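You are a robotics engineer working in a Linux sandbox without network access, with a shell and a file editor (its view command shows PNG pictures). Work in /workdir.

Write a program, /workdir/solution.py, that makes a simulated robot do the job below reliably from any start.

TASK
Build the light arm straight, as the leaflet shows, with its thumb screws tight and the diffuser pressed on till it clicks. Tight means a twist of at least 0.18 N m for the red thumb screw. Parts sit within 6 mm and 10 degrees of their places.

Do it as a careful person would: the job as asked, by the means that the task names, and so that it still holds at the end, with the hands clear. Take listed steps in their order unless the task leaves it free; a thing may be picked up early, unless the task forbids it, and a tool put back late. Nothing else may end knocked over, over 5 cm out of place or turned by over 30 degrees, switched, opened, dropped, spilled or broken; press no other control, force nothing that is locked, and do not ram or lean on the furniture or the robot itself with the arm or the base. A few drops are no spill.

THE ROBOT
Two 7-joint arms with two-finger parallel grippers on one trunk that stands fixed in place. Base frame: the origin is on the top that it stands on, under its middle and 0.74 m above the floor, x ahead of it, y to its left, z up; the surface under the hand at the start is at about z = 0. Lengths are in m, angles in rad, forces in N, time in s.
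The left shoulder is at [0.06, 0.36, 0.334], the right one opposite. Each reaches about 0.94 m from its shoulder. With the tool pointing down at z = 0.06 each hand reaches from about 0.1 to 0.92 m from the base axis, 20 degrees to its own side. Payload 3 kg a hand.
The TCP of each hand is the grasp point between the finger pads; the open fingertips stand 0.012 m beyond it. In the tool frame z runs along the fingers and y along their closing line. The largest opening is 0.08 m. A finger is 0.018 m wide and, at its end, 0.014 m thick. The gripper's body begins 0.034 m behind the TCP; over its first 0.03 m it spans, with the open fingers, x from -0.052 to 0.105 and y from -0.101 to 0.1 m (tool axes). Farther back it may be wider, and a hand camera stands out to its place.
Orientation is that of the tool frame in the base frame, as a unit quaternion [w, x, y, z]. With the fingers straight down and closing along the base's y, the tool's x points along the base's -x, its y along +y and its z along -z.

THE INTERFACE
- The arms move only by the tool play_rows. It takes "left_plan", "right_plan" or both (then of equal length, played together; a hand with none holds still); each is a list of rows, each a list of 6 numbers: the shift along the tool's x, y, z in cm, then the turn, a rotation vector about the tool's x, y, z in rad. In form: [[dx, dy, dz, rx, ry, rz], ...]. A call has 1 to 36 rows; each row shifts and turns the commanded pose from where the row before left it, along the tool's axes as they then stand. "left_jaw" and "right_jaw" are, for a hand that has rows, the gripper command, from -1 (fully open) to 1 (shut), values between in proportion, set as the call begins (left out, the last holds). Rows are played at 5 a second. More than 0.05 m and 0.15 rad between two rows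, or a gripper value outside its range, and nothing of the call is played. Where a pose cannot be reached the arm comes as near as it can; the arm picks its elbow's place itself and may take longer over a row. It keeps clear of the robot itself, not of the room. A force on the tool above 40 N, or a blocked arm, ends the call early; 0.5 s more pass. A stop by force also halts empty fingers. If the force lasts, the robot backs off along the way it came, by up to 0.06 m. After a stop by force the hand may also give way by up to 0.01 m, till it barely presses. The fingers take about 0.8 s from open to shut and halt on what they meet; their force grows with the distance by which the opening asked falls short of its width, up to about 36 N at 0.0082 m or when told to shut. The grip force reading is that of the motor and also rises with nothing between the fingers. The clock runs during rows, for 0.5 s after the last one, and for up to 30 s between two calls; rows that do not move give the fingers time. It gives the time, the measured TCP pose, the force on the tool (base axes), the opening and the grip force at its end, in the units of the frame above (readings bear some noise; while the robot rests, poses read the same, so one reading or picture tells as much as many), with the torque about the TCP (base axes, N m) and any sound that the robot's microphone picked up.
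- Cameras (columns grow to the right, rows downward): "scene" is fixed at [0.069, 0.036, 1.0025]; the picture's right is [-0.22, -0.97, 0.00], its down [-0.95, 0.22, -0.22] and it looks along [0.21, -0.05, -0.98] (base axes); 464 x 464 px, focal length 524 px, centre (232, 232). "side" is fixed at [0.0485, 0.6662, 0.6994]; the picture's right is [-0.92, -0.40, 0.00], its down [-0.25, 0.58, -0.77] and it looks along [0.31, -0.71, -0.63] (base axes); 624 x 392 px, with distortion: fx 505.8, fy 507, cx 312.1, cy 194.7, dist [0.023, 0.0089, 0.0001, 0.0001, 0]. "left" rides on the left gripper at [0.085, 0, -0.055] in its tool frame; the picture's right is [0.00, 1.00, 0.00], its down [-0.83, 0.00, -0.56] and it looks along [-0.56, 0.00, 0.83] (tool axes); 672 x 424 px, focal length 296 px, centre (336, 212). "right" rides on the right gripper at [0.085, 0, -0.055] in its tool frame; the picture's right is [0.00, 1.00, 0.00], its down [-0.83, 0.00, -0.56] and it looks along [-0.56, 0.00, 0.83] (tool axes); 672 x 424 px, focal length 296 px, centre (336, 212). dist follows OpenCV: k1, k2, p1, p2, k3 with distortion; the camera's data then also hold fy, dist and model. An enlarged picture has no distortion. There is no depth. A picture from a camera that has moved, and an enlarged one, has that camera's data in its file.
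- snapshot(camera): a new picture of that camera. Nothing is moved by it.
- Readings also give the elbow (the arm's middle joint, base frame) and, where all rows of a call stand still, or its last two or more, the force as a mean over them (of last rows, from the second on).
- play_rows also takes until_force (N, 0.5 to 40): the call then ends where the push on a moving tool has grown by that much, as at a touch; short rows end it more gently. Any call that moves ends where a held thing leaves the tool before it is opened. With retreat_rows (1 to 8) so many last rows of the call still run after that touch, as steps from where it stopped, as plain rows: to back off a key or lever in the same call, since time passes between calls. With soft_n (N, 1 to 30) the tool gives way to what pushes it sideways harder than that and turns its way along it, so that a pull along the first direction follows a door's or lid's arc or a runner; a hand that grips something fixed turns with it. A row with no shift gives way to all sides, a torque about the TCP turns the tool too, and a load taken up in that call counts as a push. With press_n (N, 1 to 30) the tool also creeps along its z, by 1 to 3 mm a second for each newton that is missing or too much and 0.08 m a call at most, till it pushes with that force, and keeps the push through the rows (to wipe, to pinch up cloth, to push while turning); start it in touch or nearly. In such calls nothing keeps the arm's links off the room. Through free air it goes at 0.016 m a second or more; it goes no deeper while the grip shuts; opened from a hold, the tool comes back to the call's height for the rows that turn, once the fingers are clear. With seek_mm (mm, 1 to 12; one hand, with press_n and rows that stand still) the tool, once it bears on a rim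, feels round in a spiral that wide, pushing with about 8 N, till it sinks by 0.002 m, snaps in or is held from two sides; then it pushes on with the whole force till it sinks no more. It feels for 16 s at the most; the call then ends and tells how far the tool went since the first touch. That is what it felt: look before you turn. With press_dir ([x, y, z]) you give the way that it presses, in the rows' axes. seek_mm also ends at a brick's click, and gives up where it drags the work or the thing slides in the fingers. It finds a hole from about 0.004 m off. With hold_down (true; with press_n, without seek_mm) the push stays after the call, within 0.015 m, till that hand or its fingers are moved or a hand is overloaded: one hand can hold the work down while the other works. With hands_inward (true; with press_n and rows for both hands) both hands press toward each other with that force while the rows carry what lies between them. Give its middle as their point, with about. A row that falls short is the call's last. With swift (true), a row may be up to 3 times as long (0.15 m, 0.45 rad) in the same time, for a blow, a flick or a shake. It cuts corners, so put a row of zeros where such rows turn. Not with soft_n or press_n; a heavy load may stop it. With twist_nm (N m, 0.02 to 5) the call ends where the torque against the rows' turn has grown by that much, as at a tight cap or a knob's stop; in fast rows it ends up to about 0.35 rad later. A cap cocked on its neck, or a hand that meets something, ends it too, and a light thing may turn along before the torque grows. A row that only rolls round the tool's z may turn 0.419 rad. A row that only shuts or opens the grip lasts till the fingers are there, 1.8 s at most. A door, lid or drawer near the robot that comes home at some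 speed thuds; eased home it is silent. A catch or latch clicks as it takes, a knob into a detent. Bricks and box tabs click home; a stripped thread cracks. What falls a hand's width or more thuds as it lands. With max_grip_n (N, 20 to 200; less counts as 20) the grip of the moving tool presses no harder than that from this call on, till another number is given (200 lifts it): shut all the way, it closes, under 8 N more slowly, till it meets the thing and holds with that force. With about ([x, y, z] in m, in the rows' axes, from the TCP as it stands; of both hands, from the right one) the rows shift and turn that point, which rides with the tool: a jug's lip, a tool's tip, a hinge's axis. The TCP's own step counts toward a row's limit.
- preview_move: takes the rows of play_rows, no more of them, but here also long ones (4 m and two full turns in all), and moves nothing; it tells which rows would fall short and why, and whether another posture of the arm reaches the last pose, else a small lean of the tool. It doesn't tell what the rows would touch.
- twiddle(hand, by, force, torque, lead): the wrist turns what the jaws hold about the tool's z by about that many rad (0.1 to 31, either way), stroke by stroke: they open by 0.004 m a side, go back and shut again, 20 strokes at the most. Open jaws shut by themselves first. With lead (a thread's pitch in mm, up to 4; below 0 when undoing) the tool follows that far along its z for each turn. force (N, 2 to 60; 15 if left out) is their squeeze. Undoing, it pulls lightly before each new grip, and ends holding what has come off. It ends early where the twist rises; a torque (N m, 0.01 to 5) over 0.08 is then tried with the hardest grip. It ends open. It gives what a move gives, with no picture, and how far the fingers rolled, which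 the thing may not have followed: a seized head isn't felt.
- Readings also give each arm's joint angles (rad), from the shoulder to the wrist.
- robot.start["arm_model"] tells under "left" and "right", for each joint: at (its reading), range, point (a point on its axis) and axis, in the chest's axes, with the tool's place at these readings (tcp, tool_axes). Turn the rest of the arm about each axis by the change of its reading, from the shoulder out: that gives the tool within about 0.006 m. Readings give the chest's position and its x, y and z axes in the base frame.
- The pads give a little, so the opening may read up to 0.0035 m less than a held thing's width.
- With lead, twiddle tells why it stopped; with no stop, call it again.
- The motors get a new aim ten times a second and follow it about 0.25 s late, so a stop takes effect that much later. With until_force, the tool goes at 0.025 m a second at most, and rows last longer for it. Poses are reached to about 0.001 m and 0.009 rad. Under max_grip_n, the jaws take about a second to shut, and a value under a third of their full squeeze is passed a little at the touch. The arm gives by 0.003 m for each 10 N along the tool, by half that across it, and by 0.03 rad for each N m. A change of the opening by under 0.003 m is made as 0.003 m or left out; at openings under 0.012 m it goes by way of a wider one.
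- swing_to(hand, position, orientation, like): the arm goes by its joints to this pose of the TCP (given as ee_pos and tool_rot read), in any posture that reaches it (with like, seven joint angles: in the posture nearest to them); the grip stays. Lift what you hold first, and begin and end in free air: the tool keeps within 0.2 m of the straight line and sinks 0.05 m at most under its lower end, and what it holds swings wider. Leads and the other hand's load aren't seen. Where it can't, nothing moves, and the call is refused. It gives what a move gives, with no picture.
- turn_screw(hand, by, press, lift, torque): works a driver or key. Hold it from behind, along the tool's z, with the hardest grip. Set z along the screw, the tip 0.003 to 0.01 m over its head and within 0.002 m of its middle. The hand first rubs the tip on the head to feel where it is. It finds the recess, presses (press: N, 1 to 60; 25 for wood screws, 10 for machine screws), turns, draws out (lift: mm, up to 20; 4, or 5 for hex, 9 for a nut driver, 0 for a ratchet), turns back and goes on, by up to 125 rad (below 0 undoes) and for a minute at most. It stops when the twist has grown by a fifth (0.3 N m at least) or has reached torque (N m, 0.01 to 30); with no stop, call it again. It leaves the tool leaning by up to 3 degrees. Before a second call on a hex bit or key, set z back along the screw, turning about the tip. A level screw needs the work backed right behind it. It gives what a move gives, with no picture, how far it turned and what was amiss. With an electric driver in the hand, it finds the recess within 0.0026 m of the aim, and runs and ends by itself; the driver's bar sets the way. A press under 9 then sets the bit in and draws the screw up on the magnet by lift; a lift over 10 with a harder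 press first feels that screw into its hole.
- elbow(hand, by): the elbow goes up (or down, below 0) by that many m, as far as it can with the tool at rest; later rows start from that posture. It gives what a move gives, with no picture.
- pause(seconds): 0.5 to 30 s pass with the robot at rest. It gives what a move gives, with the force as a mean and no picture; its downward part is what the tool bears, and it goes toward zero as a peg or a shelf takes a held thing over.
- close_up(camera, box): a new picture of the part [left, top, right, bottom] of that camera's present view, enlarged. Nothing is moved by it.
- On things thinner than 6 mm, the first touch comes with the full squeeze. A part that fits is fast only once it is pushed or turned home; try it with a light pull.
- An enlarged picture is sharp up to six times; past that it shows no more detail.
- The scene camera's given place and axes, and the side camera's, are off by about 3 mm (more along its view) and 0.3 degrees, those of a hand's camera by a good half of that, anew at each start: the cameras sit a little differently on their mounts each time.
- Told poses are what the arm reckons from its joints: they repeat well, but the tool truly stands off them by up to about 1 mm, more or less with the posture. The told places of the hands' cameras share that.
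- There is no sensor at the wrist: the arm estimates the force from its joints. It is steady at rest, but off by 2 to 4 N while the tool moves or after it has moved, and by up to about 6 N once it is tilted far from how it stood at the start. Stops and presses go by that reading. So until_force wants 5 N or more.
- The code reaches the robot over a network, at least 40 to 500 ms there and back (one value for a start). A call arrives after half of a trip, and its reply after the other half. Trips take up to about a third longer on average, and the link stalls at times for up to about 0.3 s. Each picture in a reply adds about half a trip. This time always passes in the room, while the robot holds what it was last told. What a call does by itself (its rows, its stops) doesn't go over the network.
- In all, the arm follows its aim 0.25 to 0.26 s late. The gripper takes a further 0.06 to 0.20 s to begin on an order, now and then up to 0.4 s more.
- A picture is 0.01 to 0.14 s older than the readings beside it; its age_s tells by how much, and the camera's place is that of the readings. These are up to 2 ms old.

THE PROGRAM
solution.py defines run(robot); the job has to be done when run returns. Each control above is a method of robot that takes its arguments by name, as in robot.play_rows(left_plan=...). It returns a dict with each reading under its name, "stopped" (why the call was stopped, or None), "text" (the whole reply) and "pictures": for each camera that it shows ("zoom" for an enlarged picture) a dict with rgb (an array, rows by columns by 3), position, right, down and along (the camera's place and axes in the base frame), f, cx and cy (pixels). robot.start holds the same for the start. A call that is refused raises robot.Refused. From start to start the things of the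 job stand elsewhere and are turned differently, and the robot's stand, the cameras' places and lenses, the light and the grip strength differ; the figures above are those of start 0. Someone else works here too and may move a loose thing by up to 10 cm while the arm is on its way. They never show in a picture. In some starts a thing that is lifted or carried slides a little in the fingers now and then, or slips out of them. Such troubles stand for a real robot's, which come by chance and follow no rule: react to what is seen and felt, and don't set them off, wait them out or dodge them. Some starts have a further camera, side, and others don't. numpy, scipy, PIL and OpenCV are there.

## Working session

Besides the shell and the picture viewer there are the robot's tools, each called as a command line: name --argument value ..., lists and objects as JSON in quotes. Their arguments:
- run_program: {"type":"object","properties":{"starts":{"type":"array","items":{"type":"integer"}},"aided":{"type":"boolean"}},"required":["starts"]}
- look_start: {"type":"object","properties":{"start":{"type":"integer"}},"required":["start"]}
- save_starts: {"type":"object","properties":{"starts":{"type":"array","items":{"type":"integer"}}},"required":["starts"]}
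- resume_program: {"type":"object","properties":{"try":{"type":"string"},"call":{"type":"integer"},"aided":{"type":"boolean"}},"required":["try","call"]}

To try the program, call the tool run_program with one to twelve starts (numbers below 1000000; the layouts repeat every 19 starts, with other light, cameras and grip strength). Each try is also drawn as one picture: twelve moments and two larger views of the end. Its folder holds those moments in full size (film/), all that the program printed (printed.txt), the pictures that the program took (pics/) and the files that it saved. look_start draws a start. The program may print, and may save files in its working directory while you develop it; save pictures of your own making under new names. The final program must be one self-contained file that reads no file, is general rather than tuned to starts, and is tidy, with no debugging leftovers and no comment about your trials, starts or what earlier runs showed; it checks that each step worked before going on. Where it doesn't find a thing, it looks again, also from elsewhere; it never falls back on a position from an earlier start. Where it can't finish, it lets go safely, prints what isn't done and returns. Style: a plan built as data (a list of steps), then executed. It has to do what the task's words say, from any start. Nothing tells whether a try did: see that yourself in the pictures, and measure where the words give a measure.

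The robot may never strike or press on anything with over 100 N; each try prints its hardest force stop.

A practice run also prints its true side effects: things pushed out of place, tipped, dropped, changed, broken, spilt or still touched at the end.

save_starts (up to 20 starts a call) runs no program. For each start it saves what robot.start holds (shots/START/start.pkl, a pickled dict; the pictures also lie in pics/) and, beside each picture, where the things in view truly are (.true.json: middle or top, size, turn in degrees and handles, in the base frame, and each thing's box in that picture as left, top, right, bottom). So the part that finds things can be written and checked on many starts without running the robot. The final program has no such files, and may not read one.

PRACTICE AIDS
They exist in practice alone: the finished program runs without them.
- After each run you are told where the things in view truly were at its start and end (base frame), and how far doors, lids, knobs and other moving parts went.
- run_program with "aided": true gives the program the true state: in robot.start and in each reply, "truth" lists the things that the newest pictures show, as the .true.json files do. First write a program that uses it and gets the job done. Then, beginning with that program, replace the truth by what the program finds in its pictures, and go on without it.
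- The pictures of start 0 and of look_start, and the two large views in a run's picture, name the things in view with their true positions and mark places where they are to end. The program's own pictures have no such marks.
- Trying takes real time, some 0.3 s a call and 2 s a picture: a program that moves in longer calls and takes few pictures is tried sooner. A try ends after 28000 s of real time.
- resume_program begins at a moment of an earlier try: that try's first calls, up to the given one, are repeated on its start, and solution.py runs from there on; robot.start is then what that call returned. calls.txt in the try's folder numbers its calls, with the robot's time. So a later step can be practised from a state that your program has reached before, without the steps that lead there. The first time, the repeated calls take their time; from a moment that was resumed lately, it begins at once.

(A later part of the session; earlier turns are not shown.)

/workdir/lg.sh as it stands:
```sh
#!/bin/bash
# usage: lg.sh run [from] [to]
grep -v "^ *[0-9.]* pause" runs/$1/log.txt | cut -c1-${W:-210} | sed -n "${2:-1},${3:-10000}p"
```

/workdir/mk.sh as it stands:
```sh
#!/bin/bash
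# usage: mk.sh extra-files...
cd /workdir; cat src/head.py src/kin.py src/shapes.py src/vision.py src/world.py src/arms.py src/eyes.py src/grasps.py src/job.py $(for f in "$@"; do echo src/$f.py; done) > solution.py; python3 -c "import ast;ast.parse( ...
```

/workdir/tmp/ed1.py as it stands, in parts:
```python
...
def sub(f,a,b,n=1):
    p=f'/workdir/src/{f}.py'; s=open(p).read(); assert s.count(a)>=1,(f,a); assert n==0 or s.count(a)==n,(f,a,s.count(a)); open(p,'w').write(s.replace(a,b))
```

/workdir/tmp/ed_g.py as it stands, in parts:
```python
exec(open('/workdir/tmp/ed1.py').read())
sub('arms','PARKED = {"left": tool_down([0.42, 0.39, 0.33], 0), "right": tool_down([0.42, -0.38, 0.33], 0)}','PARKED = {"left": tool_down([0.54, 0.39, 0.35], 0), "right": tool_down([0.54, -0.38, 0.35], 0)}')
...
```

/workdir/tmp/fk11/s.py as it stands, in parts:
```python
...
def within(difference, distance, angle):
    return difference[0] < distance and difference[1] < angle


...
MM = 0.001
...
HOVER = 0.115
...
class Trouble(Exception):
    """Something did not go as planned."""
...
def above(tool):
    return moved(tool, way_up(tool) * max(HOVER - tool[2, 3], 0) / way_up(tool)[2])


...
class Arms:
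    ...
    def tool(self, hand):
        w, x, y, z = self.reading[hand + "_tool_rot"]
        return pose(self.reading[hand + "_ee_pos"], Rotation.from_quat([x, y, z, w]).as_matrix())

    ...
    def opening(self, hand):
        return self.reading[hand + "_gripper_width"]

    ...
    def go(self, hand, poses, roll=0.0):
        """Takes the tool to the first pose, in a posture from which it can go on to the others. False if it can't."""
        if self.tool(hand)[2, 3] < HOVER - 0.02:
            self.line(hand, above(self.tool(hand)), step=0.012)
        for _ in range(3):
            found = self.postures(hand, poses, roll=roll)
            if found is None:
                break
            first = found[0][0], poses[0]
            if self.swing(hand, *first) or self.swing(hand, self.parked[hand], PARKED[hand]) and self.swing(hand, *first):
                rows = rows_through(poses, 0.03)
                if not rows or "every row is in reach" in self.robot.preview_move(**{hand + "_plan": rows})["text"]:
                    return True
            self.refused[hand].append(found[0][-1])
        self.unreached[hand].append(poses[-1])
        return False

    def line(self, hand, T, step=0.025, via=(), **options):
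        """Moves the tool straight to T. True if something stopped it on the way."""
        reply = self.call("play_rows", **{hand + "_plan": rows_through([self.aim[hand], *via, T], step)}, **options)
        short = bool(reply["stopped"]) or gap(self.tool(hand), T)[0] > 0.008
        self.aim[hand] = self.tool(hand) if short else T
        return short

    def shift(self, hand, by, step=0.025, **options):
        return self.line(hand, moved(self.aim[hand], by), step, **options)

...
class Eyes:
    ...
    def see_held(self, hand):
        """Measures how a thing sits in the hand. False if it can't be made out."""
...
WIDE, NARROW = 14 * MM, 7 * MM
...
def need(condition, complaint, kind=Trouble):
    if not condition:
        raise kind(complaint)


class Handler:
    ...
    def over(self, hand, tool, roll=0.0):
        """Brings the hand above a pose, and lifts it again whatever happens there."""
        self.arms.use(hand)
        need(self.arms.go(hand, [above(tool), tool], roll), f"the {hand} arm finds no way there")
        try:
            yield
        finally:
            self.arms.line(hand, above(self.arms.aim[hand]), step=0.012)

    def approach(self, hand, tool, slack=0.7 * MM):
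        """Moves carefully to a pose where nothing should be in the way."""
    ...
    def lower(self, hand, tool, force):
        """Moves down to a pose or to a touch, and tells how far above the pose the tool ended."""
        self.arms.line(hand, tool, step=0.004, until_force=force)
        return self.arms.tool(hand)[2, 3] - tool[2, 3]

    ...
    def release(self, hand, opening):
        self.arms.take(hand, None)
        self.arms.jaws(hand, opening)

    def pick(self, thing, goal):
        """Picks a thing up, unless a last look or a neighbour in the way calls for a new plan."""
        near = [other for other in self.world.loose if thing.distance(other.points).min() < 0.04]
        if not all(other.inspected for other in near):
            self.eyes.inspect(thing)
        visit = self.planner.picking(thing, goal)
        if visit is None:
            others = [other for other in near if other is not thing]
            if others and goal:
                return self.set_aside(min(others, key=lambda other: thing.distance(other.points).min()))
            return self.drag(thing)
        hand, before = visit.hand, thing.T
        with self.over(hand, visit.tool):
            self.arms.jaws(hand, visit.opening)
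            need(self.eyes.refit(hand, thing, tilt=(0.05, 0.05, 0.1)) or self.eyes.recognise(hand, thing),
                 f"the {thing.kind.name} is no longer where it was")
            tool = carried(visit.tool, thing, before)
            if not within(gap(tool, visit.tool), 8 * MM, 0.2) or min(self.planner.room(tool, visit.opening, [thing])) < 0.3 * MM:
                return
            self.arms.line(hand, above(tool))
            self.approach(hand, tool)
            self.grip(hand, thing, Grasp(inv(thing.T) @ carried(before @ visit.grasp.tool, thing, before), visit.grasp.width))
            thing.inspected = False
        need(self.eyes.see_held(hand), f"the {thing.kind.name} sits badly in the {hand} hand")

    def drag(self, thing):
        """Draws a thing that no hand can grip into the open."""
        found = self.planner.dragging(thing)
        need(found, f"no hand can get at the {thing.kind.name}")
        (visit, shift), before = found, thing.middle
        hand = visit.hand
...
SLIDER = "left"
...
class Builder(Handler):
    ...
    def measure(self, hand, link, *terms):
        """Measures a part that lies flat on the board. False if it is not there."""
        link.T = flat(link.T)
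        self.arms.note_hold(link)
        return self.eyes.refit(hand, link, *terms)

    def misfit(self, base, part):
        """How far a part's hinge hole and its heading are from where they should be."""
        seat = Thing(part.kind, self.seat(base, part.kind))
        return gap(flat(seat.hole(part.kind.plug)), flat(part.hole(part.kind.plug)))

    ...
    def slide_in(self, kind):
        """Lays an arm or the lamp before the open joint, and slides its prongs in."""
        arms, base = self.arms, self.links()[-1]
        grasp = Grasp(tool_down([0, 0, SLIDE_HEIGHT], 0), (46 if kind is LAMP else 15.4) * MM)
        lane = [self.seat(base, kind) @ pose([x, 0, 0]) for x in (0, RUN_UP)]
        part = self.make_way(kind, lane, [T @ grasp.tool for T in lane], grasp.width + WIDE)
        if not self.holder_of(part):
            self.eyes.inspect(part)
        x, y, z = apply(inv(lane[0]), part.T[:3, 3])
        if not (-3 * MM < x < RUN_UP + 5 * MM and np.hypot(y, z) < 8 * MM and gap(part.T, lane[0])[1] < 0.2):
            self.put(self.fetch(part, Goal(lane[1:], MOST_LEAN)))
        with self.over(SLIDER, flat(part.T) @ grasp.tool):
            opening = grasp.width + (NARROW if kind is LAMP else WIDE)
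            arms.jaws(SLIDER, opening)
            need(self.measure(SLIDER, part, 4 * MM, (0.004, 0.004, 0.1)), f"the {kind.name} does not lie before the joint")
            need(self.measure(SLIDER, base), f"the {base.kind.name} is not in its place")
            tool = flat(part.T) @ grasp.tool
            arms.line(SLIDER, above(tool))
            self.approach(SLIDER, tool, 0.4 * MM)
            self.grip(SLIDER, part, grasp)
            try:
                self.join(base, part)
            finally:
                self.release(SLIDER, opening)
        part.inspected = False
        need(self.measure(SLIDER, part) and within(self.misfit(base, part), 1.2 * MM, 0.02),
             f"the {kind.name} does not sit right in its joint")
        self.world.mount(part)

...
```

```bash
cd /workdir; grep -n "=====" runs/021_start41/log.txt | head -12; ./lg.sh 021_start41 | grep -n "=====" | head -8; W=200 ./lg.sh 021_start41 | awk '/FETCHED/{f=1} f' | head -150
```

```text
21:===== Done: find the board and the hand grip
130:===== Trying to slide the long blue arm into the grip: the long blue arm does not sit right in its joint
186:===== Trying to slide the long blue arm into the grip: the long blue arm does not sit right in its joint
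244:===== Trying to slide the long blue arm into the grip: the long blue arm does not sit right in its joint
321:===== Trying to slide the long blue arm into the grip: the long blue arm does not sit right in its joint
382:===== Trying to slide the long blue arm into the grip: the long blue arm does not sit right in its joint
440:===== Done: slide the long blue arm into the grip
527:===== Done: stand the first thumb screw in its joint
555:===== Done: tighten the first thumb screw
631:===== Done: slide the short gold arm into the blue one
726:===== Done: stand the second thumb screw in its joint
756:===== Done: tighten the second thumb screw
17:===== Done: find the board and the hand grip
109:===== Trying to slide the long blue arm into the grip: the long blue arm does not sit right in its joint
156:===== Trying to slide the long blue arm into the grip: the long blue arm does not sit right in its joint
205:===== Trying to slide the long blue arm into the grip: the long blue arm does not sit right in its joint
271:===== Trying to slide the long blue arm into the grip: the long blue arm does not sit right in its joint
323:===== Trying to slide the long blue arm into the grip: the long blue arm does not sit right in its joint
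372:===== Done: slide the long blue arm into the grip
446:===== Done: stand the first thumb screw in its joint
FETCHED right tool [364.8  78.   22.8] z [-0. -0. -1.] y [-1. -0.  0.] lean 0 open 30 cost 0.41 | grasp [ 0.  -0.2 14.8] z [ 0. -0. -1.] w 15.9 [0.3s cpu]
    98.4 swing_to right {} -> [365.   77.4 115.4] F[-0.4, 3.4, -0.2] w 0.0154 gf 31 q[ 0.67  0.33  0.28  2.28 -0.16  0.56 -0.49] (4.2s)
  view 15 right f 441
HELD True long blue arm share 0.89 (1) [365.11  77.28  99.9 ] yaw -90.05 up [-0.003 -0.004  1.   ] moved [ 0.31 -0.18 -0.17] 0.2deg hold [ 0.12 -0.55 15.  ] axis [ 0.003 -0.002 -1.   ] [0.1s cpu]
   101.1 play_rows right {'right_plan': 1} -> [364.6  77.4 115. ] F[-1.0, 1.2, 1.6] w 0.0154 gf 31  (1.2s)
   106.6 play_rows right {'right_plan': 24, 'until_force': 8} -> [365.3  77.7  24. ] F[0.4, -0.9, 1.8] w 0.0154 gf 31  (7.8s)
   107.7 play_rows right {'right_plan': 1, 'right_jaw': 0.25249999999999995} -> [365.3  77.7  24. ] F[0.5, -0.9, 2.2] w 0.0294 gf 0  (1.6s)
   110.0 play_rows right {'right_plan': 8} -> [364.9  77.8 116. ] F[-2.0, -0.2, 1.0] w 0.0294 gf 0  (2.0s)
   112.1 swing_to right {} -> [ 539.8 -381.6  350.8] F[0.2, 0.3, 0.2] w 0.0294 gf 0 q[-0.04 -0.22 -0.01  2.26 -0.    1.09 -0.04] (1.7s)
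   114.0 swing_to left {} -> [365.8  77.5 115. ] F[-0.2, -1.6, 0.1] w 0.0800 gf 0 q[ 0.28  0.07  0.45  2.68 -0.1   0.4  -0.76] (1.4s)
   115.5 play_rows left {'left_plan': 1, 'left_jaw': 0.2649999999999999} -> [366.2  77.2 115.3] F[-0.3, -2.3, 0.7] w 0.0290 gf 0  (1.0s)
  view 16 left f 710
REFIT True long blue arm share 0.95 (1) [364.9   78.87   7.92] yaw -90.35 up [-0. -0.  1.] moved [-0.95  1.38 -0.08] 0.1deg [0.1s cpu]
  view 17 left f 296
REFIT True hand grip share 0.84 (1) [364.56 143.97   7.84] yaw -90.07 up [-0.  0.  1.] moved [-0.45  0.96 -0.16] 0.0deg [0.1s cpu]
   119.6 play_rows left {'left_plan': 1} -> [364.9  78.8 115.2] F[0.6, -3.1, 0.8] w 0.0290 gf 0  (0.8s)
   123.7 play_rows left {'left_plan': 4, 'until_force': 10} -> [364.6  78.8  28.7] F[-1.0, -2.6, 2.0] w 0.0290 gf 0  (3.0s)
   125.0 play_rows left {'left_plan': 1, 'left_jaw': 1.0, 'max_grip_n': 200} -> [364.5  78.9  28.7] F[-0.7, -2.4, 2.1] w 0.0152 gf 31  (2.3s)
  view 18 left f 561
REFIT True long blue arm share 0.89 (1) [363.88  79.36   8.27] yaw -90.25 up [ 0.002 -0.001  1.   ] moved [-0.64  0.45  0.27] 0.2deg [0.1s cpu]
  view 19 left f 296
REFIT True hand grip share 0.91 (1) [364.53 144.19   7.71] yaw -89.99 up [-0. -0.  1.] moved [-0.11  0.22 -0.28] 0.1deg [0.1s cpu]
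   129.1 play_rows left {'left_plan': 1, 'until_force': 15} -> [365.2  78.8  28.7] F[-0.7, -2.1, 2.5] w 0.0152 gf 30  (1.8s)
   131.7 play_rows left {'left_plan': 9, 'until_force': 15} -> [364.8 104.   28.8] F[-0.8, -2.8, 1.4] w 0.0152 gf 31  (3.6s)
   132.8 play_rows left {'left_plan': 2} -> [365.8 103.7  28.4] F[-0.2, -2.5, -0.9] w 0.0152 gf 31  (1.8s)
   133.9 play_rows left {'left_plan': 2} -> [365.  103.9  28.5] F[0.6, -1.3, 0.0] w 0.0152 gf 31  (1.9s)
  view 20 left f 558
REFIT True long blue arm share 0.90 (1) [364.33 104.1    8.45] yaw -90.31 up [ 0.001 -0.001  1.   ] moved [-0.04 -0.25  0.45] 0.1deg [0.1s cpu]
     misfit 0.08 mm 0.41 deg [0.0s cpu]
   136.6 play_rows left {'left_plan': 1, 'left_jaw': 0.2649999999999999} -> [364.9 103.9  28.4] F[0.2, -0.7, -0.6] w 0.0292 gf 0  (1.5s)
   138.9 play_rows left {'left_plan': 8} -> [365.  103.9 115.1] F[0.5, -1.8, -0.5] w 0.0292 gf 0  (1.5s)
  view 21 left f 738
REFIT True long blue arm share 0.93 (1) [364.22 103.03   7.77] yaw -89.83 up [-0.002  0.     1.   ] moved [-0.11 -1.08 -0.23] 0.5deg [0.1s cpu]
     misfit 1.26 mm 0.07 deg [0.0s cpu]
===== Trying to slide the long blue arm into the grip: the long blue arm does not sit right in its joint
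SURVEY
   143.3 swing_to left {} -> [539.9 389.6 349.7] F[0.5, -2.1, 0.0] w 0.0292 gf 0 q[ 0.02 -0.21 -0.08  2.26 -0.02  1.09 -0.05] (2.0s)
  view 22 scene f 728
     identify red thumb screw 0.97 [428.41 109.42  25.49] yaw -23.54 up [0.857 0.354 0.374]
     identify red thumb screw 0.93 [ 348.61 -155.12   21.66] yaw -154.68 up [ 0.875 -0.461  0.148]
     identify red thumb screw 0.97 [258.76 184.38  21.35] yaw 23.12 up [ 0.99  -0.132  0.053]
     identify long blue arm 0.90 [364.96 101.4   11.54] yaw 89.35 up [-0.049 -0.123  0.991]
     identify short gold arm 0.88 [333.58  -5.45   8.  ] yaw -2.82 up [0.    0.001 1.   ]
     identify video lamp 0.12 [226.62  68.69  11.85] yaw 74.22 up [-0.171 -0.12   0.978]
     identify video lamp 0.90 [ 235.38 -110.56    8.59] yaw 24.90 up [ 0.008 -0.03   1.   ]
     identify white diffuser 0.99 [228.25  82.53  12.26] yaw 3.62 up [0.065 0.184 0.981]
  view 23 scene f 672
SURVEYED thumb [447. 118.  17.]; thumb [ 334. -138.   18.]; thumb [275. 168.  20.]; blue [364. 102.  20.]; gold [334.  -5.  17.]; lamp [ 224. -116.   19.]; diffuser [228.  81.  20.] [3.0s cpu]
INSPECT long blue arm [364.96 101.4   11.54] yaw 89.35 up [-0.049 -0.123  0.991]
   152.2 swing_to right {} -> [323.9 102.2 120.2] F[1.0, 1.1, 0.0] w 0.0294 gf 0 q[ 0.76  0.32  0.28  2.29 -0.17  0.56  1.17] (2.0s)
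  view 24 right f 1047
     identify long blue arm 0.97 [364.07 102.53   7.69] yaw -89.85 up [-0.  0.  1.]
INSPECTED [1.8s cpu]
   157.7 swing_to right {} -> [ 540.3 -381.   350.4] F[-0.9, 1.7, 0.5] w 0.0294 gf 0 q[-0.05 -0.21  0.01  2.26  0.    1.09 -0.05] (2.8s)
   160.4 swing_to left {} -> [364.6 103.  115.6] F[0.8, -2.1, -0.6] w 0.0292 gf 0 q[ 0.43  0.02  0.27  2.74 -0.02  0.38 -0.86] (2.1s)
   161.6 play_rows left {'left_plan': 1, 'left_jaw': 0.2649999999999999} -> [364.5 103.  115.4] F[0.8, -2.2, -0.6] w 0.0292 gf 0  (0.6s)
  view 25 left f 714
REFIT True long blue arm share 0.93 (1) [364.07 102.77   7.61] yaw -89.83 up [-0.002 -0.     1.   ] moved [-0.01  0.22 -0.39] 0.1deg [0.1s cpu]
  view 26 left f 296
REFIT True hand grip share 0.94 (1) [364.27 143.57   7.92] yaw -90.04 up [0.001 0.    1.   ] moved [-0.2  -0.61 -0.12] 0.1deg [0.1s cpu]
   165.7 play_rows left {'left_plan': 1} -> [364.5 103.  115.4] F[0.8, -2.1, -0.7] w 0.0292 gf 0  (0.9s)
   169.8 play_rows left {'left_plan': 4, 'until_force': 10} -> [364.4 103.   28.9] F[-0.3, -2.8, 0.5] w 0.0292 gf 0  (3.1s)
   170.9 play_rows left {'left_plan': 2} -> [364.3 103.   29. ] F[-0.5, -2.9, 0.5] w 0.0292 gf 0  (1.1s)
   172.1 play_rows left {'left_plan': 2} -> [364.2 103.   28.5] F[0.0, -2.7, -0.1] w 0.0292 gf 0  (0.7s)
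   173.2 play_rows left {'left_plan': 1, 'left_jaw': 1.0, 'max_grip_n': 200} -> [364.2 103.   28.5] F[0.0, -3.0, 0.2] w 0.0152 gf 31  (1.2s)
  view 27 left f 561
REFIT True long blue arm share 0.86 (1) [363.55 103.99   8.53] yaw -89.69 up [ 0.002 -0.     1.   ] moved [-0.68  1.03  0.53] 0.2deg [0.1s cpu]
  view 28 left f 296
REFIT True hand grip share 0.97 (1) [364.36 143.93   7.83] yaw -90.11 up [ 0. -0.  1.] moved [ 0.15  0.36 -0.18] 0.1deg [0.1s cpu]
   177.3 play_rows left {'left_plan': 1, 'until_force': 15} -> [366.  102.7  28.5] F[0.1, -2.5, -0.2] w 0.0152 gf 31  (1.6s)
   178.4 play_rows left {'left_plan': 2} -> [366.  102.7  28.5] F[-0.2, -2.1, 0.7] w 0.0152 gf 31  (1.6s)
   179.5 play_rows left {'left_plan': 2} -> [365.2 102.9  28.3] F[0.7, -3.5, -0.3] w 0.0152 gf 31  (1.5s)
   180.4 play_rows left {'left_plan': 1, 'until_force': 15} -> [365.2 102.8  28.3] F[0.8, -3.7, -0.6] w 0.0152 gf 31  (1.5s)
  view 29 left f 554
REFIT True long blue arm share 0.90 (1) [364.61 103.69   8.32] yaw -89.75 up [ 0.001 -0.     1.   ] moved [ 0.07 -0.09  0.32] 0.1deg [0.1s cpu]
     misfit 0.25 mm 0.11 deg [0.0s cpu]
   183.1 play_rows left {'left_plan': 1, 'left_jaw': 0.2649999999999999} -> [365.2 102.8  28.3] F[0.7, -3.6, -0.6] w 0.0292 gf 0  (1.4s)
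   185.4 play_rows left {'left_plan': 8} -> [365.1 103.7 115.3] F[-0.8, -1.3, -2.0] w 0.0292 gf 0  (1.8s)
  view 30 left f 738
REFIT True long blue arm share 0.94 (1) [364.29 102.69   7.7 ] yaw -89.81 up [-0.002 -0.     1.   ] moved [-0.32 -1.01 -0.3 ] 0.1deg [0.1s cpu]
     misfit 1.29 mm 0.06 deg [0.0s cpu]
===== Trying to slide the long blue arm into the grip: the long blue arm does not sit right in its joint
SURVEY
   189.8 swing_to left {} -> [539.9 389.1 349.7] F[0.5, -0.1, -0.9] w 0.0292 gf 0 q[ 0.06 -0.21 -0.12  2.26 -0.03  1.1  -0.04] (2.0s)
  view 31 scene f 728
     identify red thumb screw 0.97 [428.3  109.33  25.88] yaw -23.00 up [0.859 0.35  0.375]
     identify red thumb screw 0.93 [ 348.48 -155.12   22.45] yaw 81.91 up [0.929 0.268 0.256]
     identify red thumb screw 0.96 [258.76 184.38  21.35] yaw 22.70 up [ 0.99  -0.132  0.054]
     identify long blue arm 0.87 [364.91 102.19   7.9 ] yaw -89.33 up [0. 0. 1.]
     identify short gold arm 0.88 [333.56  -5.46   8.  ] yaw -2.83 up [0.    0.001 1.   ]
     identify video lamp 0.11 [226.85  68.63  11.79] yaw 74.18 up [-0.169 -0.125  0.978]
     identify video lamp 0.90 [ 235.41 -110.6     8.62] yaw 25.01 up [ 0.008 -0.032  0.999]
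     identify white diffuser 0.99 [228.76  82.55  12.75] yaw -2.31 up [0.119 0.191 0.974]
  view 32 scene f 672
SURVEYED thumb [447. 118.  17.]; thumb [ 334. -139.   17.]; thumb [275. 168.  20.]; blue [365. 102.  17.]; gold [334.  -5.  17.]; lamp [ 224. -116.   19.]; diffuser [228.  81.  21.] [3.0s cpu]
INSPECT long blue arm [364.91 102.19   7.9 ] yaw -89.33 up [0. 0. 1.]
   198.8 swing_to right {} -> [324.4 101.9 120.2] F[-0.7, -0.2, -0.6] w 0.0294 gf 0 q[ 0.79  0.31  0.25  2.29 -0.14  0.56  1.15] (2.5s)
  view 33 right f 1065
     identify long blue arm 0.97 [364.41 102.3    7.6 ] yaw -89.85 up [-0.001  0.     1.   ]
INSPECTED [1.7s cpu]
   205.0 swing_to right {} -> [ 540.4 -378.7  350.2] F[-1.1, 0.7, 0.6] w 0.0294 gf 0 q[-0.02 -0.21 -0.02  2.26 -0.01  1.1  -0.04] (3.3s)
   207.1 swing_to left {} -> [364.5 100.7 114.8] F[1.4, -1.4, -1.1] w 0.0292 gf 0 q[ 0.47  0.03  0.23  2.73 -0.02  0.38 -0.85] (1.6s)
   209.0 play_rows left {'left_plan': 1, 'left_jaw': 0.2649999999999999} -> [364.7 102.3 115.4] F[1.5, -2.8, -1.5] w 0.0292 gf 0  (1.2s)
  view 34 left f 710
REFIT True long blue arm share 0.94 (1) [364.26 102.77   7.54] yaw -89.82 up [-0.001  0.     1.   ] moved [-0.15  0.46 -0.46] 0.1deg [0.1s cpu]
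  view 35 left f 296
REFIT True hand grip share 0.93 (1) [364.32 143.7    7.82] yaw -90.03 up [ 0. -0.  1.] moved [-0.11 -0.22 -0.21] 0.1deg [0.1s cpu]
   213.1 play_rows left {'left_plan': 1} -> [364.6 102.2 115.3] F[1.6, -2.8, -1.6] w 0.0292 gf 0  (0.7s)
   217.3 play_rows left {'left_plan': 4, 'until_force': 10} -> [364.3 102.8  28.9] F[0.3, -2.8, -0.5] w 0.0292 gf 0  (2.8s)
   218.4 play_rows left {'left_plan': 2} -> [364.2 102.9  29.2] F[0.4, -2.9, -0.5] w 0.0292 gf 0  (0.8s)
   219.5 play_rows left {'left_plan': 2} -> [364.1 102.9  28.5] F[0.2, -2.0, -1.3] w 0.0292 gf 0  (0.8s)
   220.8 play_rows left {'left_plan': 1, 'left_jaw': 1.0, 'max_grip_n': 200} -> [364.1 102.9  28.6] F[0.1, -2.2, -1.2] w 0.0152 gf 31  (1.6s)
  view 36 left f 561
REFIT True long blue arm share 0.87 (1) [363.42 103.69   8.45] yaw -89.77 up [ 0.001 -0.     1.   ] moved [-0.67  0.8   0.45] 0.1deg [0.1s cpu]
  view 37 left f 296
REFIT True hand grip share 0.96 (1) [364.43 143.88   7.78] yaw -90.12 up [ 0. -0.  1.] moved [ 0.2   0.18 -0.23] 0.1deg [0.1s cpu]
   224.9 play_rows left {'left_plan': 1, 'until_force': 15} -> [365.9 102.6  28.6] F[-0.5, -1.9, -1.4] w 0.0152 gf 31  (1.9s)
   226.0 play_rows left {'left_plan': 2} -> [365.6 102.6  28.6] F[-0.5, -2.4, -1.0] w 0.0152 gf 32  (2.1s)
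   227.1 play_rows left {'left_plan': 2} -> [365.7 102.6  28.6] F[-0.4, -2.6, -1.8] w 0.0152 gf 31  (2.2s)
   228.2 play_rows left {'left_plan': 2} -> [365.  102.8  28.5] F[0.4, -3.2, -2.0] w 0.0152 gf 32  (2.1s)
   229.2 play_rows left {'left_plan': 1, 'until_force': 15} -> [365.  102.8  28.5] F[0.5, -3.0, -1.8] w 0.0152 gf 31  (1.8s)
   230.3 play_rows left {'left_plan': 2} -> [365.4 102.9  28.6] F[-0.2, -4.1, -1.0] w 0.0152 gf 31  (1.6s)
  view 38 left f 556
REFIT True long blue arm share 0.90 (1) [364.59 103.47   8.39] yaw -89.76 up [ 0.001 -0.001  1.   ] moved [-0.13 -0.2   0.39] 0.1deg [0.1s cpu]
     misfit 0.39 mm 0.12 deg [0.0s cpu]
   233.0 play_rows left {'left_plan': 1, 'left_jaw': 0.2649999999999999} -> [365.5 102.9  28.6] F[-0.3, -4.0, -0.8] w 0.0292 gf 0  (1.3s)
   235.3 play_rows left {'left_plan': 8} -> [365.1 103.4 114.8] F[0.5, -3.1, -1.3] w 0.0292 gf 0  (1.6s)
  view 39 left f 735
REFIT True long blue arm share 0.95 (1) [364.51 102.52   7.66] yaw -89.81 up [-0.002  0.     1.   ] moved [-0.08 -0.97 -0.34] 0.1deg [0.1s cpu]
     misfit 1.40 mm 0.07 deg [0.0s cpu]
===== Trying to slide the long blue arm into the grip: the long blue arm does not sit right in its joint
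SURVEY
   239.1 swing_to left {} -> [539.8 390.6 350.7] F[1.4, -3.2, -0.9] w 0.0292 gf 0 q[ 0.07 -0.22 -0.13  2.26 -0.03  1.09 -0.04] (1.7s)
  view 40 scene f 728
     identify red thumb screw 0.97 [428.22 109.3   26.08] yaw -22.80 up [0.859 0.348 0.375]
     identify red thumb screw 0.93 [ 348.41 -155.15   22.53] yaw 84.62 up [0.935 0.246 0.257]
     identify red thumb screw 0.97 [258.74 184.36  21.35] yaw 22.69 up [ 0.99  -0.132  0.054]
     identify long blue arm 0.87 [365.5  100.27  10.71] yaw -91.32 up [0.122 0.103 0.987]
     identify short gold arm 0.89 [333.53  -5.44   8.  ] yaw -2.81 up [0.    0.001 1.   ]
     identify video lamp 0.11 [226.92  68.78  11.72] yaw 74.14 up [-0.164 -0.126  0.978]
     identify video lamp 0.90 [ 235.41 -110.55    8.62] yaw 24.96 up [ 0.01  -0.029  1.   ]
     identify white diffuser 0.91 [227.24  80.25  25.18] yaw 2.36 up [ 0.108 -0.136 -0.985]
  view 41 scene f 672
SURVEYED thumb [447. 118.  18.]; thumb [ 334. -139.   17.]; thumb [275. 168.  20.]; blue [365. 101.  19.]; gold [334.  -5.  17.]; lamp [ 224. -116.   19.]; diffuser [228.  81.  17.] [3.3s cpu]
INSPECT long blue arm [365.5  100.27  10.71] yaw -91.32 up [0.122 0.103 0.987]
   249.1 swing_to right {} -> [324.5 100.9 120.3] F[-1.5, -0.2, 1.7] w 0.0294 gf 0 q[ 0.77  0.31  0.27  2.29 -0.16  0.56  1.17] (2.6s)
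  view 42 right f 1047
     identify long blue arm 0.98 [364.67 102.23   7.75] yaw -89.89 up [-0.001 -0.     1.   ]
INSPECTED [1.9s cpu]
   254.6 swing_to right {} -> [ 540.3 -381.3  350.8] F[-1.0, 0.5, 1.9] w 0.0294 gf 0 q[-0.06 -0.22  0.02  2.26  0.    1.09 -0.04] (2.5s)
```

```bash
cd /workdir; for r in 021_start43 021_start45 021_start48 021_start51 021_start42; do echo "#### $r"; W=190 ./lg.sh $r | grep -B14 "===== Trying" | grep -v "identify\|  view"; done
```

```text
#### 021_start43
INSPECTED [1.3s cpu]
PICKING video lamp goal: right tool [267.8  78.4  24.6] z [ 0. -0. -1.] y [-1.    0.03 -0.  ] lean 0 open 60 cost 0.57 | grasp [ 0.   0.  16.5] z [ 0.  0. -1.] w 46.0 [1.1s cpu]
   816.7 swing_to right {} -> [267.7  77.9 115.1] F[0.4, -0.6, 0.3] w 0.0380 gf 0 q[ 0.87  0.22  0.25  2.45 -0.12  0.47 -0.32] (3.9s)
   818.4 play_rows right {'right_plan': 1, 'right_jaw': -0.5} -> [268.1  77.8 115.1] F[0.4, -0.6, 0.2] w 0.0600 gf 0  (0.9s)
REFIT True video lamp share 0.85 (1) [268.72  78.46   7.9 ] yaw -91.65 up [ 0.004 -0.002  1.   ] moved [ 0.91  0.13 -0.29] 0.4deg [0.3s cpu]
   821.6 play_rows right {'right_plan': 1} -> [269.4  78.2 115. ] F[-0.4, -0.9, -0.6] w 0.0600 gf 0  (1.1s)
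   826.0 play_rows right {'right_plan': 4, 'until_force': 10} -> [269.   78.2  25.1] F[-0.3, -1.8, 1.6] w 0.0600 gf 0  (3.2s)
   827.3 play_rows right {'right_plan': 2} -> [268.9  78.2  24.7] F[-0.3, -1.6, 1.0] w 0.0600 gf 0  (0.9s)
   829.0 play_rows right {'right_plan': 1, 'right_jaw': 1.0, 'max_grip_n': 200} -> [268.9  78.1  24.8] F[-0.3, -1.6, 1.1] w 0.0448 gf 29  (2.1s)
   830.8 play_rows right {'right_plan': 8} -> [269.3  78.8  83.3] F[-1.2, -0.8, -0.6] w 0.0186 gf 0  (2.3s)
         >> stopped in row 6 (right hand): the held thing left the tool; the commanded pose is now the measured one
         stopped: stopped in row 6 (right hand): the held thing left the tool; the commanded pose is now the measured one
   833.6 play_rows right {'right_plan': 1, 'right_jaw': 0.5} -> [269.3  78.7  83.1] F[-1.4, -0.6, -0.9] w 0.0201 gf 0  (1.2s)
===== Trying to slide the lamp into the gold arm: the video lamp slipped out of the right hand
#### 021_start45
   811.2 play_rows left {'left_plan': 1, 'until_force': 15} -> [ 315.2 -155.    28.3] F[-0.1, 0.6, 0.8] w 0.0442 gf 40  (1.4s)
   812.2 play_rows left {'left_plan': 2} -> [ 314.8 -154.7   28.2] F[0.2, -0.1, 0.7] w 0.0442 gf 40  (1.6s)
   813.2 play_rows left {'left_plan': 2} -> [ 314.9 -154.5   28.2] F[-0.4, -0.1, 0.3] w 0.0442 gf 39  (1.5s)
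   815.5 play_rows left {'left_plan': 9, 'until_force': 15} -> [ 315.  -128.8   28.1] F[-1.1, -0.5, 0.9] w 0.0442 gf 40  (4.3s)
   816.5 play_rows left {'left_plan': 2} -> [ 315.4 -129.3   28.3] F[-0.3, 0.2, 1.2] w 0.0442 gf 39  (1.5s)
   817.5 play_rows left {'left_plan': 2} -> [ 314.9 -129.1   28.3] F[-0.3, 0.3, 0.5] w 0.0442 gf 40  (1.5s)
REFIT True video lamp share 0.89 (1) [ 315.37 -129.01    8.49] yaw -89.98 up [-0.001  0.001  1.   ] moved [ 0.29 -0.41  0.5 ] 0.1deg [0.4s cpu]
     misfit 0.42 mm 0.16 deg [0.0s cpu]
   820.0 play_rows left {'left_plan': 1, 'left_jaw': -0.32499999999999996} -> [ 314.9 -129.1   28.3] F[-0.2, 0.3, 0.4] w 0.0530 gf 0  (2.1s)
   822.2 play_rows left {'left_plan': 8} -> [ 314.8 -128.6  115.5] F[-0.4, 0.6, -0.6] w 0.0530 gf 0  (1.8s)
REFIT True video lamp share 0.82 (1) [ 316.55 -129.36    8.13] yaw -89.91 up [-0.001  0.001  1.   ] moved [ 1.17 -0.37  0.15] 0.1deg [0.4s cpu]
     misfit 1.49 mm 0.22 deg [0.0s cpu]
===== Trying to slide the lamp into the gold arm: the video lamp does not sit right in its joint
--
   929.9 swing_to left {} -> [418.8  28.  219.6] F[-2.1, 0.8, -0.6] w 0.0250 gf 0 q[ 0.58  0.    0.18  2.37 -0.08  0.81 -1.37] (6.1s)
   931.8 swing_to left {} -> [487.3  64.4 320.2] F[-1.2, 0.5, 0.3] w 0.0250 gf 0 q[ 0.4  -0.2   0.22  2.43 -0.1   0.6  -1.22] (1.5s)
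   934.1 swing_to left {} -> [539.5 390.1 349.9] F[-0.6, 0.6, -0.1] w 0.0250 gf 0 q[ 0.03 -0.22 -0.08  2.26 -0.02  1.09 -0.04] (1.9s)
   936.4 swing_to right {} -> [ 381.4 -108.8  158.5] F[1.2, -1.4, -1.1] w 0.0390 gf 0 q[ 0.46 -0.06  0.25  2.65 -0.35  0.63 -0.93] (1.6s)
   937.9 swing_to right {} -> [222.3  12.  115.4] F[0.5, 0.0, -0.6] w 0.0390 gf 0 q[ 0.94  0.04  0.2   2.72 -0.59  0.35 -1.45] (1.3s)
   938.9 play_rows right {'right_plan': 1, 'right_jaw': 0.4} -> [221.5  12.4 115.4] F[0.0, 0.3, -1.0] w 0.0240 gf 0  (0.7s)
REFIT True red thumb screw share 0.96 (1) [246.5   14.68  20.84] yaw 95.27 up [0.952 0.305 0.028] moved [-0.17  2.44 -0.01] 0.7deg [0.1s cpu]
   941.0 play_rows right {'right_plan': 1} -> [221.8  14.6 115.3] F[-0.1, -0.4, -2.0] w 0.0240 gf 0  (0.6s)
   945.2 play_rows right {'right_plan': 4, 'until_force': 10} -> [221.5  14.7  24. ] F[-0.7, -1.5, -1.1] w 0.0240 gf 0  (3.0s)
   946.4 play_rows right {'right_plan': 1, 'right_jaw': 1.0, 'max_grip_n': 200} -> [221.5  14.6  23.9] F[-0.7, -1.6, -1.0] w 0.0083 gf 40  (1.7s)
   948.5 play_rows right {'right_plan': 8} -> [221.8  14.5 114.5] F[-0.9, -0.1, -1.5] w 0.0033 gf 40  (2.9s)
HELD False red thumb screw share 0.96 (1) [246.58  14.81 111.05] yaw 94.51 up [0.952 0.304 0.024] moved [-0.17  2.44 -0.01] 0.7deg hold [23.64 -0.    8.17] axis [ 0.985 -0.     0.174] [0.0s 
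===== Trying to stand the third thumb screw in its joint: the red thumb screw sits badly in the right hand
SURVEY
   952.1 swing_to right {} -> [ 506.  -185.1  267.5] F[1.1, 0.0, -1.8] w 0.0033 gf 40 q[ 0.33 -0.12  0.07  2.39 -0.11  0.87 -0.39] (3.0s)
   953.4 swing_to right {} -> [ 539.7 -380.6  350.1] F[0.7, -0.1, 0.1] w 0.0033 gf 40 q[-0.06 -0.21  0.02  2.26  0.    1.1  -0.04] (1.4s)
SURVEYED thumb [ 538. -380.  346.]; diffuser [ 304. -250.   21.] [0.3s cpu]
HELD False red thumb screw share 0.96 (1) [ 516.13 -380.15  341.83] yaw -117.78 up [ 0.938  0.301 -0.17 ] moved [ 3.7  -1.65 58.99] 174.7deg hold [23.64 -0.    8.17] axis [ 0.985 -0.     0.1
ASIDE right tool [223.4   1.6  24.4] z [ 0.12 -0.12 -0.98] y [-0.71 -0.71  0.  ] lean 10 open 18 cost 0.55 | grasp [  3.8   1.2 -24.7] z [-0.94 -0.3   0.17] w 3.8 [0.9s cpu]
   961.8 play_rows right {'right_plan': 1, 'right_jaw': 0.5} -> [222.6   1.8 114.4] F[-0.5, -0.1, -2.1] w 0.0200 gf 0  (1.3s)
===== Trying to stand the third thumb screw in its joint: the red thumb screw slipped out of the right hand
#### 021_start48
    47.4 play_rows right {'right_plan': 1} -> [362.8   0.8 114.8] F[-0.3, 1.0, 1.3] w 0.0243 gf 0  (0.7s)
         >> head pan, tilt: [0.096, 1.11]
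    51.2 play_rows right {'right_plan': 4, 'until_force': 10} -> [363.    1.2  36.7] F[0.3, 0.0, 0.7] w 0.0243 gf 0  (2.9s)
         >> head pan, tilt: [0.096, 1.11]
    52.3 play_rows right {'right_plan': 1, 'right_jaw': 1.0, 'max_grip_n': 200} -> [363.    1.2  36.8] F[0.3, 0.1, 1.0] w 0.0086 gf 35  (1.5s)
         >> head pan, tilt: [0.096, 1.11]
    54.3 play_rows right {'right_plan': 7} -> [362.6   0.6 115.4] F[0.1, 0.5, -0.5] w 0.0086 gf 35  (3.0s)
         >> head pan, tilt: [0.096, 1.11]
         >> head pan, tilt: [0.096, 1.11]
HELD True red thumb screw share 0.96 (1) [362.77   1.06  87.33] yaw -4.81 up [ 0.008 -0.002 -1.   ] moved [-0.16  0.31  0.12] 0.3deg hold [ 0.08  0.31 27.87] axis [-0.    -0.001  1.   ] [0.1
ASIDE right tool [269.8 -29.7  35.9] z [ 0. -0. -1.] y [ 0.31 -0.95  0.  ] lean 0 open 23 cost 0.42 | grasp [  0.2   0.3 -27.9] z [-0. -0.  1.] w 9.1 [0.6s cpu]
    61.8 play_rows right {'right_plan': 1, 'right_jaw': 0.5} -> [287.3 -21.2 115.6] F[-0.5, 0.9, -0.7] w 0.0198 gf 0  (1.1s)
         >> head pan, tilt: [0.096, 1.11]
===== Trying to slide the long blue arm into the grip: the red thumb screw slipped out of the right hand
--
    89.5 play_rows right {'right_plan': 4, 'until_force': 10} -> [133.8 186.4  16.9] F[0.3, 0.1, 0.1] w 0.0291 gf 0  (4.0s)
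         >> head pan, tilt: [0.096, 1.11]
    90.5 play_rows right {'right_plan': 2} -> [133.8 187.7  17.1] F[0.4, -0.2, 1.2] w 0.0291 gf 0  (0.8s)
         >> head pan, tilt: [0.096, 1.11]
    91.8 play_rows right {'right_plan': 1, 'right_jaw': 1.0, 'max_grip_n': 200} -> [133.8 187.7  17.2] F[0.5, 0.0, 1.4] w 0.0154 gf 35  (1.5s)
         >> head pan, tilt: [0.096, 1.11]
    94.3 play_rows right {'right_plan': 9} -> [135.1 187.6 115.2] F[0.7, 1.5, -1.7] w 0.0154 gf 35  (3.4s)
         >> head pan, tilt: [0.096, 1.11]
         >> head pan, tilt: [0.096, 1.11]
HELD True long blue arm share 0.91 (1) [134.73 187.01  97.96] yaw 112.44 up [-0.003  0.007  1.   ] moved [-0.24 -0.55  0.21] 0.4deg hold [ 0.39  0.39 17.05] axis [ 0.004  0.005 -1.   ] [0.1s
FETCHED right tool [364.7  28.5  25. ] z [ 0.01  0.   -1.  ] y [1.   0.   0.01] lean 0 open 23 cost 1.43 | grasp [ 0.5 -0.5 17. ] z [-0.    0.01 -1.  ] w 15.9 [1.5s cpu]
    99.9 play_rows right {'right_plan': 1, 'right_jaw': 0.5} -> [213.  140.8 103.4] F[0.8, -0.4, 0.9] w 0.0198 gf 0  (0.9s)
         >> head pan, tilt: [0.096, 1.11]
===== Trying to slide the long blue arm into the grip: the long blue arm slipped out of the right hand
#### 021_start51
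    70.2 swing_to left {} -> [539.9 389.  350.4] F[0.4, 0.9, 0.8] w 0.0295 gf 0 q[ 0.01 -0.21 -0.07  2.26 -0.02  1.09 -0.05] (2.2s)
    73.5 swing_to right {} -> [234.8  95.5 120. ] F[-0.4, -0.4, -1.0] w 0.0801 gf 0 q[ 0.87  0.22  0.31  2.44 -0.14  0.5   0.26] (2.6s)
INSPECTED [1.3s cpu]
PICKING long blue arm goal: right tool [254.1 130.9  22.6] z [-0. -0. -1.] y [-0.43 -0.9   0.01] lean 0 open 29 cost 0.48 | grasp [ 0.   0.  14.8] z [ 0.  0. -1.] w 15.4 [0.1s cpu]
    79.7 swing_to right {} -> [254.6 130.8 114.6] F[0.6, -0.4, -0.7] w 0.0801 gf 0 q[ 0.84  0.33  0.34  2.29 -0.2   0.55 -1.37] (3.5s)
    81.3 play_rows right {'right_plan': 1, 'right_jaw': 0.2649999999999999} -> [254.4 131.1 114.6] F[1.4, -0.8, -1.2] w 0.0297 gf 0  (1.1s)
REFIT True long blue arm share 0.92 (1) [254.21 132.29   7.8 ] yaw -25.32 up [0.002 0.018 1.   ] moved [ 0.01  1.33 -0.02] 1.4deg [0.1s cpu]
    83.5 play_rows right {'right_plan': 1} -> [252.8 130.5 114.4] F[0.4, -0.4, -0.6] w 0.0297 gf 0  (1.0s)
    87.8 play_rows right {'right_plan': 4, 'until_force': 10} -> [254.2 131.6  22.7] F[-0.7, -0.2, -0.9] w 0.0297 gf 0  (3.6s)
    88.8 play_rows right {'right_plan': 1, 'right_jaw': 1.0, 'max_grip_n': 200} -> [254.2 131.6  22.7] F[-0.7, -0.1, -0.9] w 0.0154 gf 25  (1.4s)
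    91.7 play_rows right {'right_plan': 1, 'right_jaw': 0.5} -> [253.7 130.6  93.7] F[-1.3, 0.1, -1.0] w 0.0200 gf 0  (0.9s)
===== Trying to slide the long blue arm into the grip: the long blue arm slipped out of the right hand
#### 021_start42
         >> head pan, tilt: [-0.374, 1.1]
         >> head pan, tilt: [-0.374, 1.1]
REFIT True long blue arm share 0.94 (1) [268.99  42.32   7.73] yaw 7.16 up [0.001 0.002 1.   ] moved [ 1.3  -0.47 -0.01] 0.1deg [0.1s cpu]
    95.1 play_rows right {'right_plan': 1} -> [268.8  41.9 114.7] F[0.5, -0.5, 0.0] w 0.0296 gf 0  (1.0s)
         >> head pan, tilt: [-0.374, 1.1]
    99.6 play_rows right {'right_plan': 4, 'until_force': 10} -> [269.3  42.5  22.5] F[-0.3, -0.9, 1.3] w 0.0296 gf 0  (4.6s)
         >> head pan, tilt: [-0.374, 1.1]
   101.0 play_rows right {'right_plan': 1, 'right_jaw': 1.0, 'max_grip_n': 200} -> [269.1  42.4  22.6] F[-0.2, -0.9, 1.2] w 0.0000 gf 23  (1.3s)
         >> head pan, tilt: [-0.374, 1.1]
   102.5 play_rows right {'right_plan': 1, 'right_jaw': 0.26} -> [269.1  42.4  22.5] F[-0.2, -1.0, 1.2] w 0.0299 gf 0  (1.1s)
         >> head pan, tilt: [-0.374, 1.1]
   104.9 play_rows right {'right_plan': 8} -> [269.   41.7 115.1] F[0.7, -1.5, -1.2] w 0.0299 gf 0  (1.9s)
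         >> head pan, tilt: [-0.374, 1.1]
===== Trying to slide the long blue arm into the grip: the right hand did not get hold of the long blue arm
```

```bash
cd /workdir; grep -n "view\|=====\|HELD" runs/021_start45/log.txt | awk '/HELD False/{print prev} {prev=$0}'; grep -B22 "sits badly" runs/021_start45/log.txt | grep "view\|PICK"; cat sv.py
```

```text
701:  view 97 right f 671
714:  view 100 right f 668
PICKING red thumb screw goal: right tool [221.9  12.2  24.1] z [ 0.2  -0.   -0.98] y [-0.01 -1.   -0.  ] lean 11 open 24 cost 0.64 | grasp [  3.7   1.2 -24.7] z [-0.94 -0.3   0.17] w 10.0 [6.2s cpu]
  view 96 right f 1355
  view 97 right f 671
import sys; exec(open('/workdir/dev.py').read())
run=sys.argv[1]; ims=[]
for n in map(int,sys.argv[2:]):
    r=Rec(run,n); fp=f'/workdir/runs/{run}/f{n:03d}.pkl'
    if os.path.exists(fp):
        f=pickle.load(open(fp,'rb')); K=KINDS[f['kind']]
        own=min([t for t in r.world.things() if t.kind.name==K.name],key=lambda t:gap(t.T,f['T'])[0],default=None)
        K=own.kind if own else K
        ims.append(show(r.view,[(K,f['T'])],r.world.solids([own])+r.arms.solids(r.name),text='%d %s %.2f'%(n,r.name,f['share'])))
    else: ims.append(show(r.view,[],text='%d %s'%(n,r.name)))
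tile(ims,int(os.environ.get('C',2)),'sv',float(os.environ.get('S',1)))
```

```bash
cd /workdir; C=2 S=0.9 python3 sv.py 021_start45 96 97 100 101
```

```text
(no output)
```

View /workdir/tmp/sv.png

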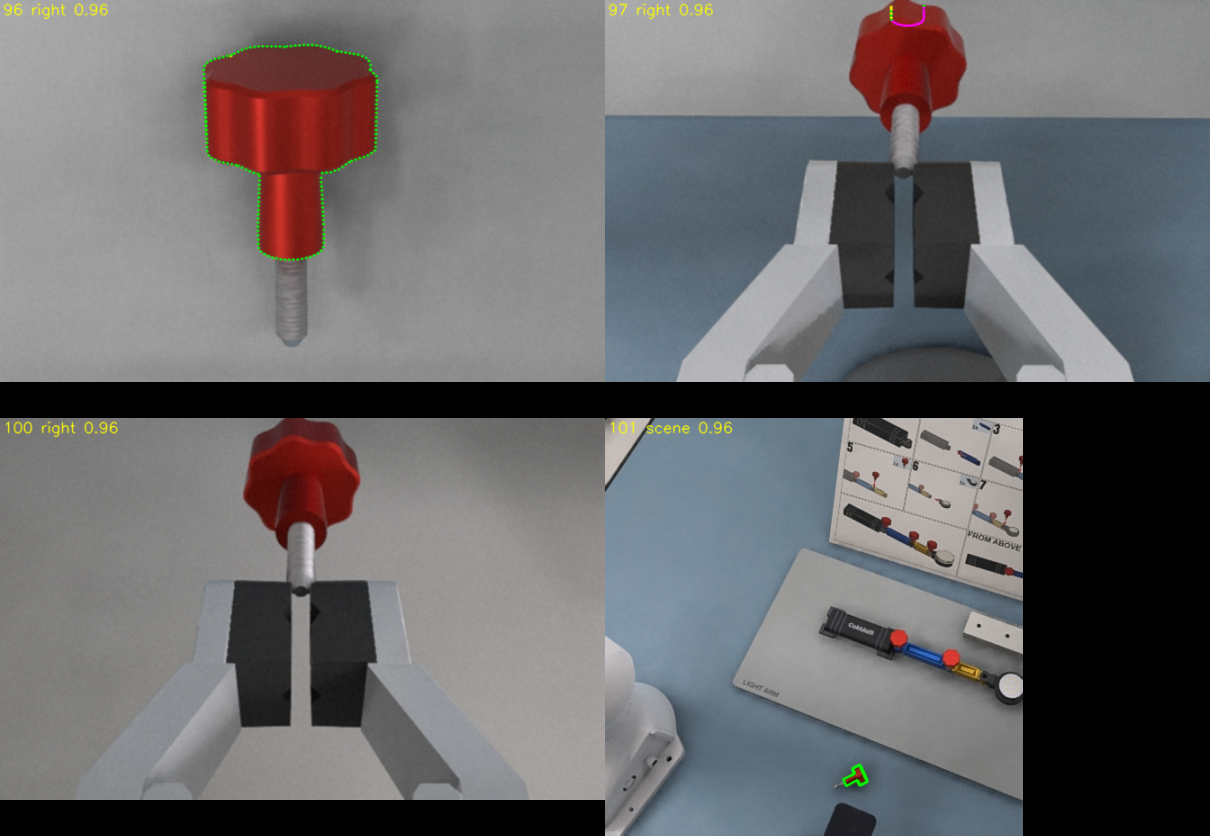

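```bash
cd /workdir; cat > tmp/e.py <<'E'
exec(open('tmp/ed1.py').read())
sub('job','''            thing.inspected = False
        need(self.eyes.see_held(hand), f"the {thing.kind.name} sits badly in the {hand} hand")

    def drag(''','''            thing.inspected = False
            self.arms.line(hand, above(tool), step=0.012)
            if not self.eyes.see_held(hand):
                self.lower(hand, tool, 6)
                self.release(hand, max(visit.opening, self.arms.opening(hand) + NARROW))
                raise Trouble(f"the {thing.kind.name} sat badly in the {hand} hand")

    def drag(''')
sub('job','''        need(self.measure(SLIDER, part) and within(self.misfit(base, part), 1.2 * MM, 0.02),
             f"the {kind.name} does not sit right in its joint")''','''        need(self.measure(SLIDER, part) and self.measure(SLIDER, base) and within(self.misfit(base, part), 2 * MM, 0.02),
             f"the {kind.name} does not sit right in its joint")''')
sub('job','''            self.arms.line(hand, above(self.arms.aim[hand]), step=0.012)

    def approach''','''            self.arms.lift(hand)

    def approach''')
sub('job','''            self.arms.line(hand, above(tool), step=0.012)
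            if not self.eyes.see_held''','''            self.arms.lift(hand)
            if not self.eyes.see_held''')
sub('arms','''        if self.tool(hand)[2, 3] < HOVER - 0.02:
            self.line(hand, above(self.tool(hand)), step=0.012)
        for _ in range(3):''','''        self.lift(hand)
        for _ in range(3):''')
sub('arms','''    def shift(self, hand, by''','''    def lift(self, hand):
        if self.aim[hand][2, 3] < HOVER - 0.008:
            self.line(hand, above(self.aim[hand]), step=0.012)

    def shift(self, hand, by''')
E
cat tmp/ed1.py; python3 tmp/e.py; grep -n "lift" src/*.py | grep -v "^src/e[0-9]"
```

```text
import re
def sub(f,a,b,n=1):
    p=f'/workdir/src/{f}.py'; s=open(p).read(); assert s.count(a)>=1,(f,a); assert n==0 or s.count(a)==n,(f,a,s.count(a)); open(p,'w').write(s.replace(a,b))
src/arms.py:224:        self.lift(hand)
src/arms.py:245:    def lift(self, hand):
src/job.py:26:        """Brings the hand above a pose, and lifts it again whatever happens there."""
src/job.py:32:            self.arms.lift(hand)
src/job.py:80:            self.arms.lift(hand)
```

```bash
cd /workdir; ./mk.sh debug
```

```text
2154 solution.py
```

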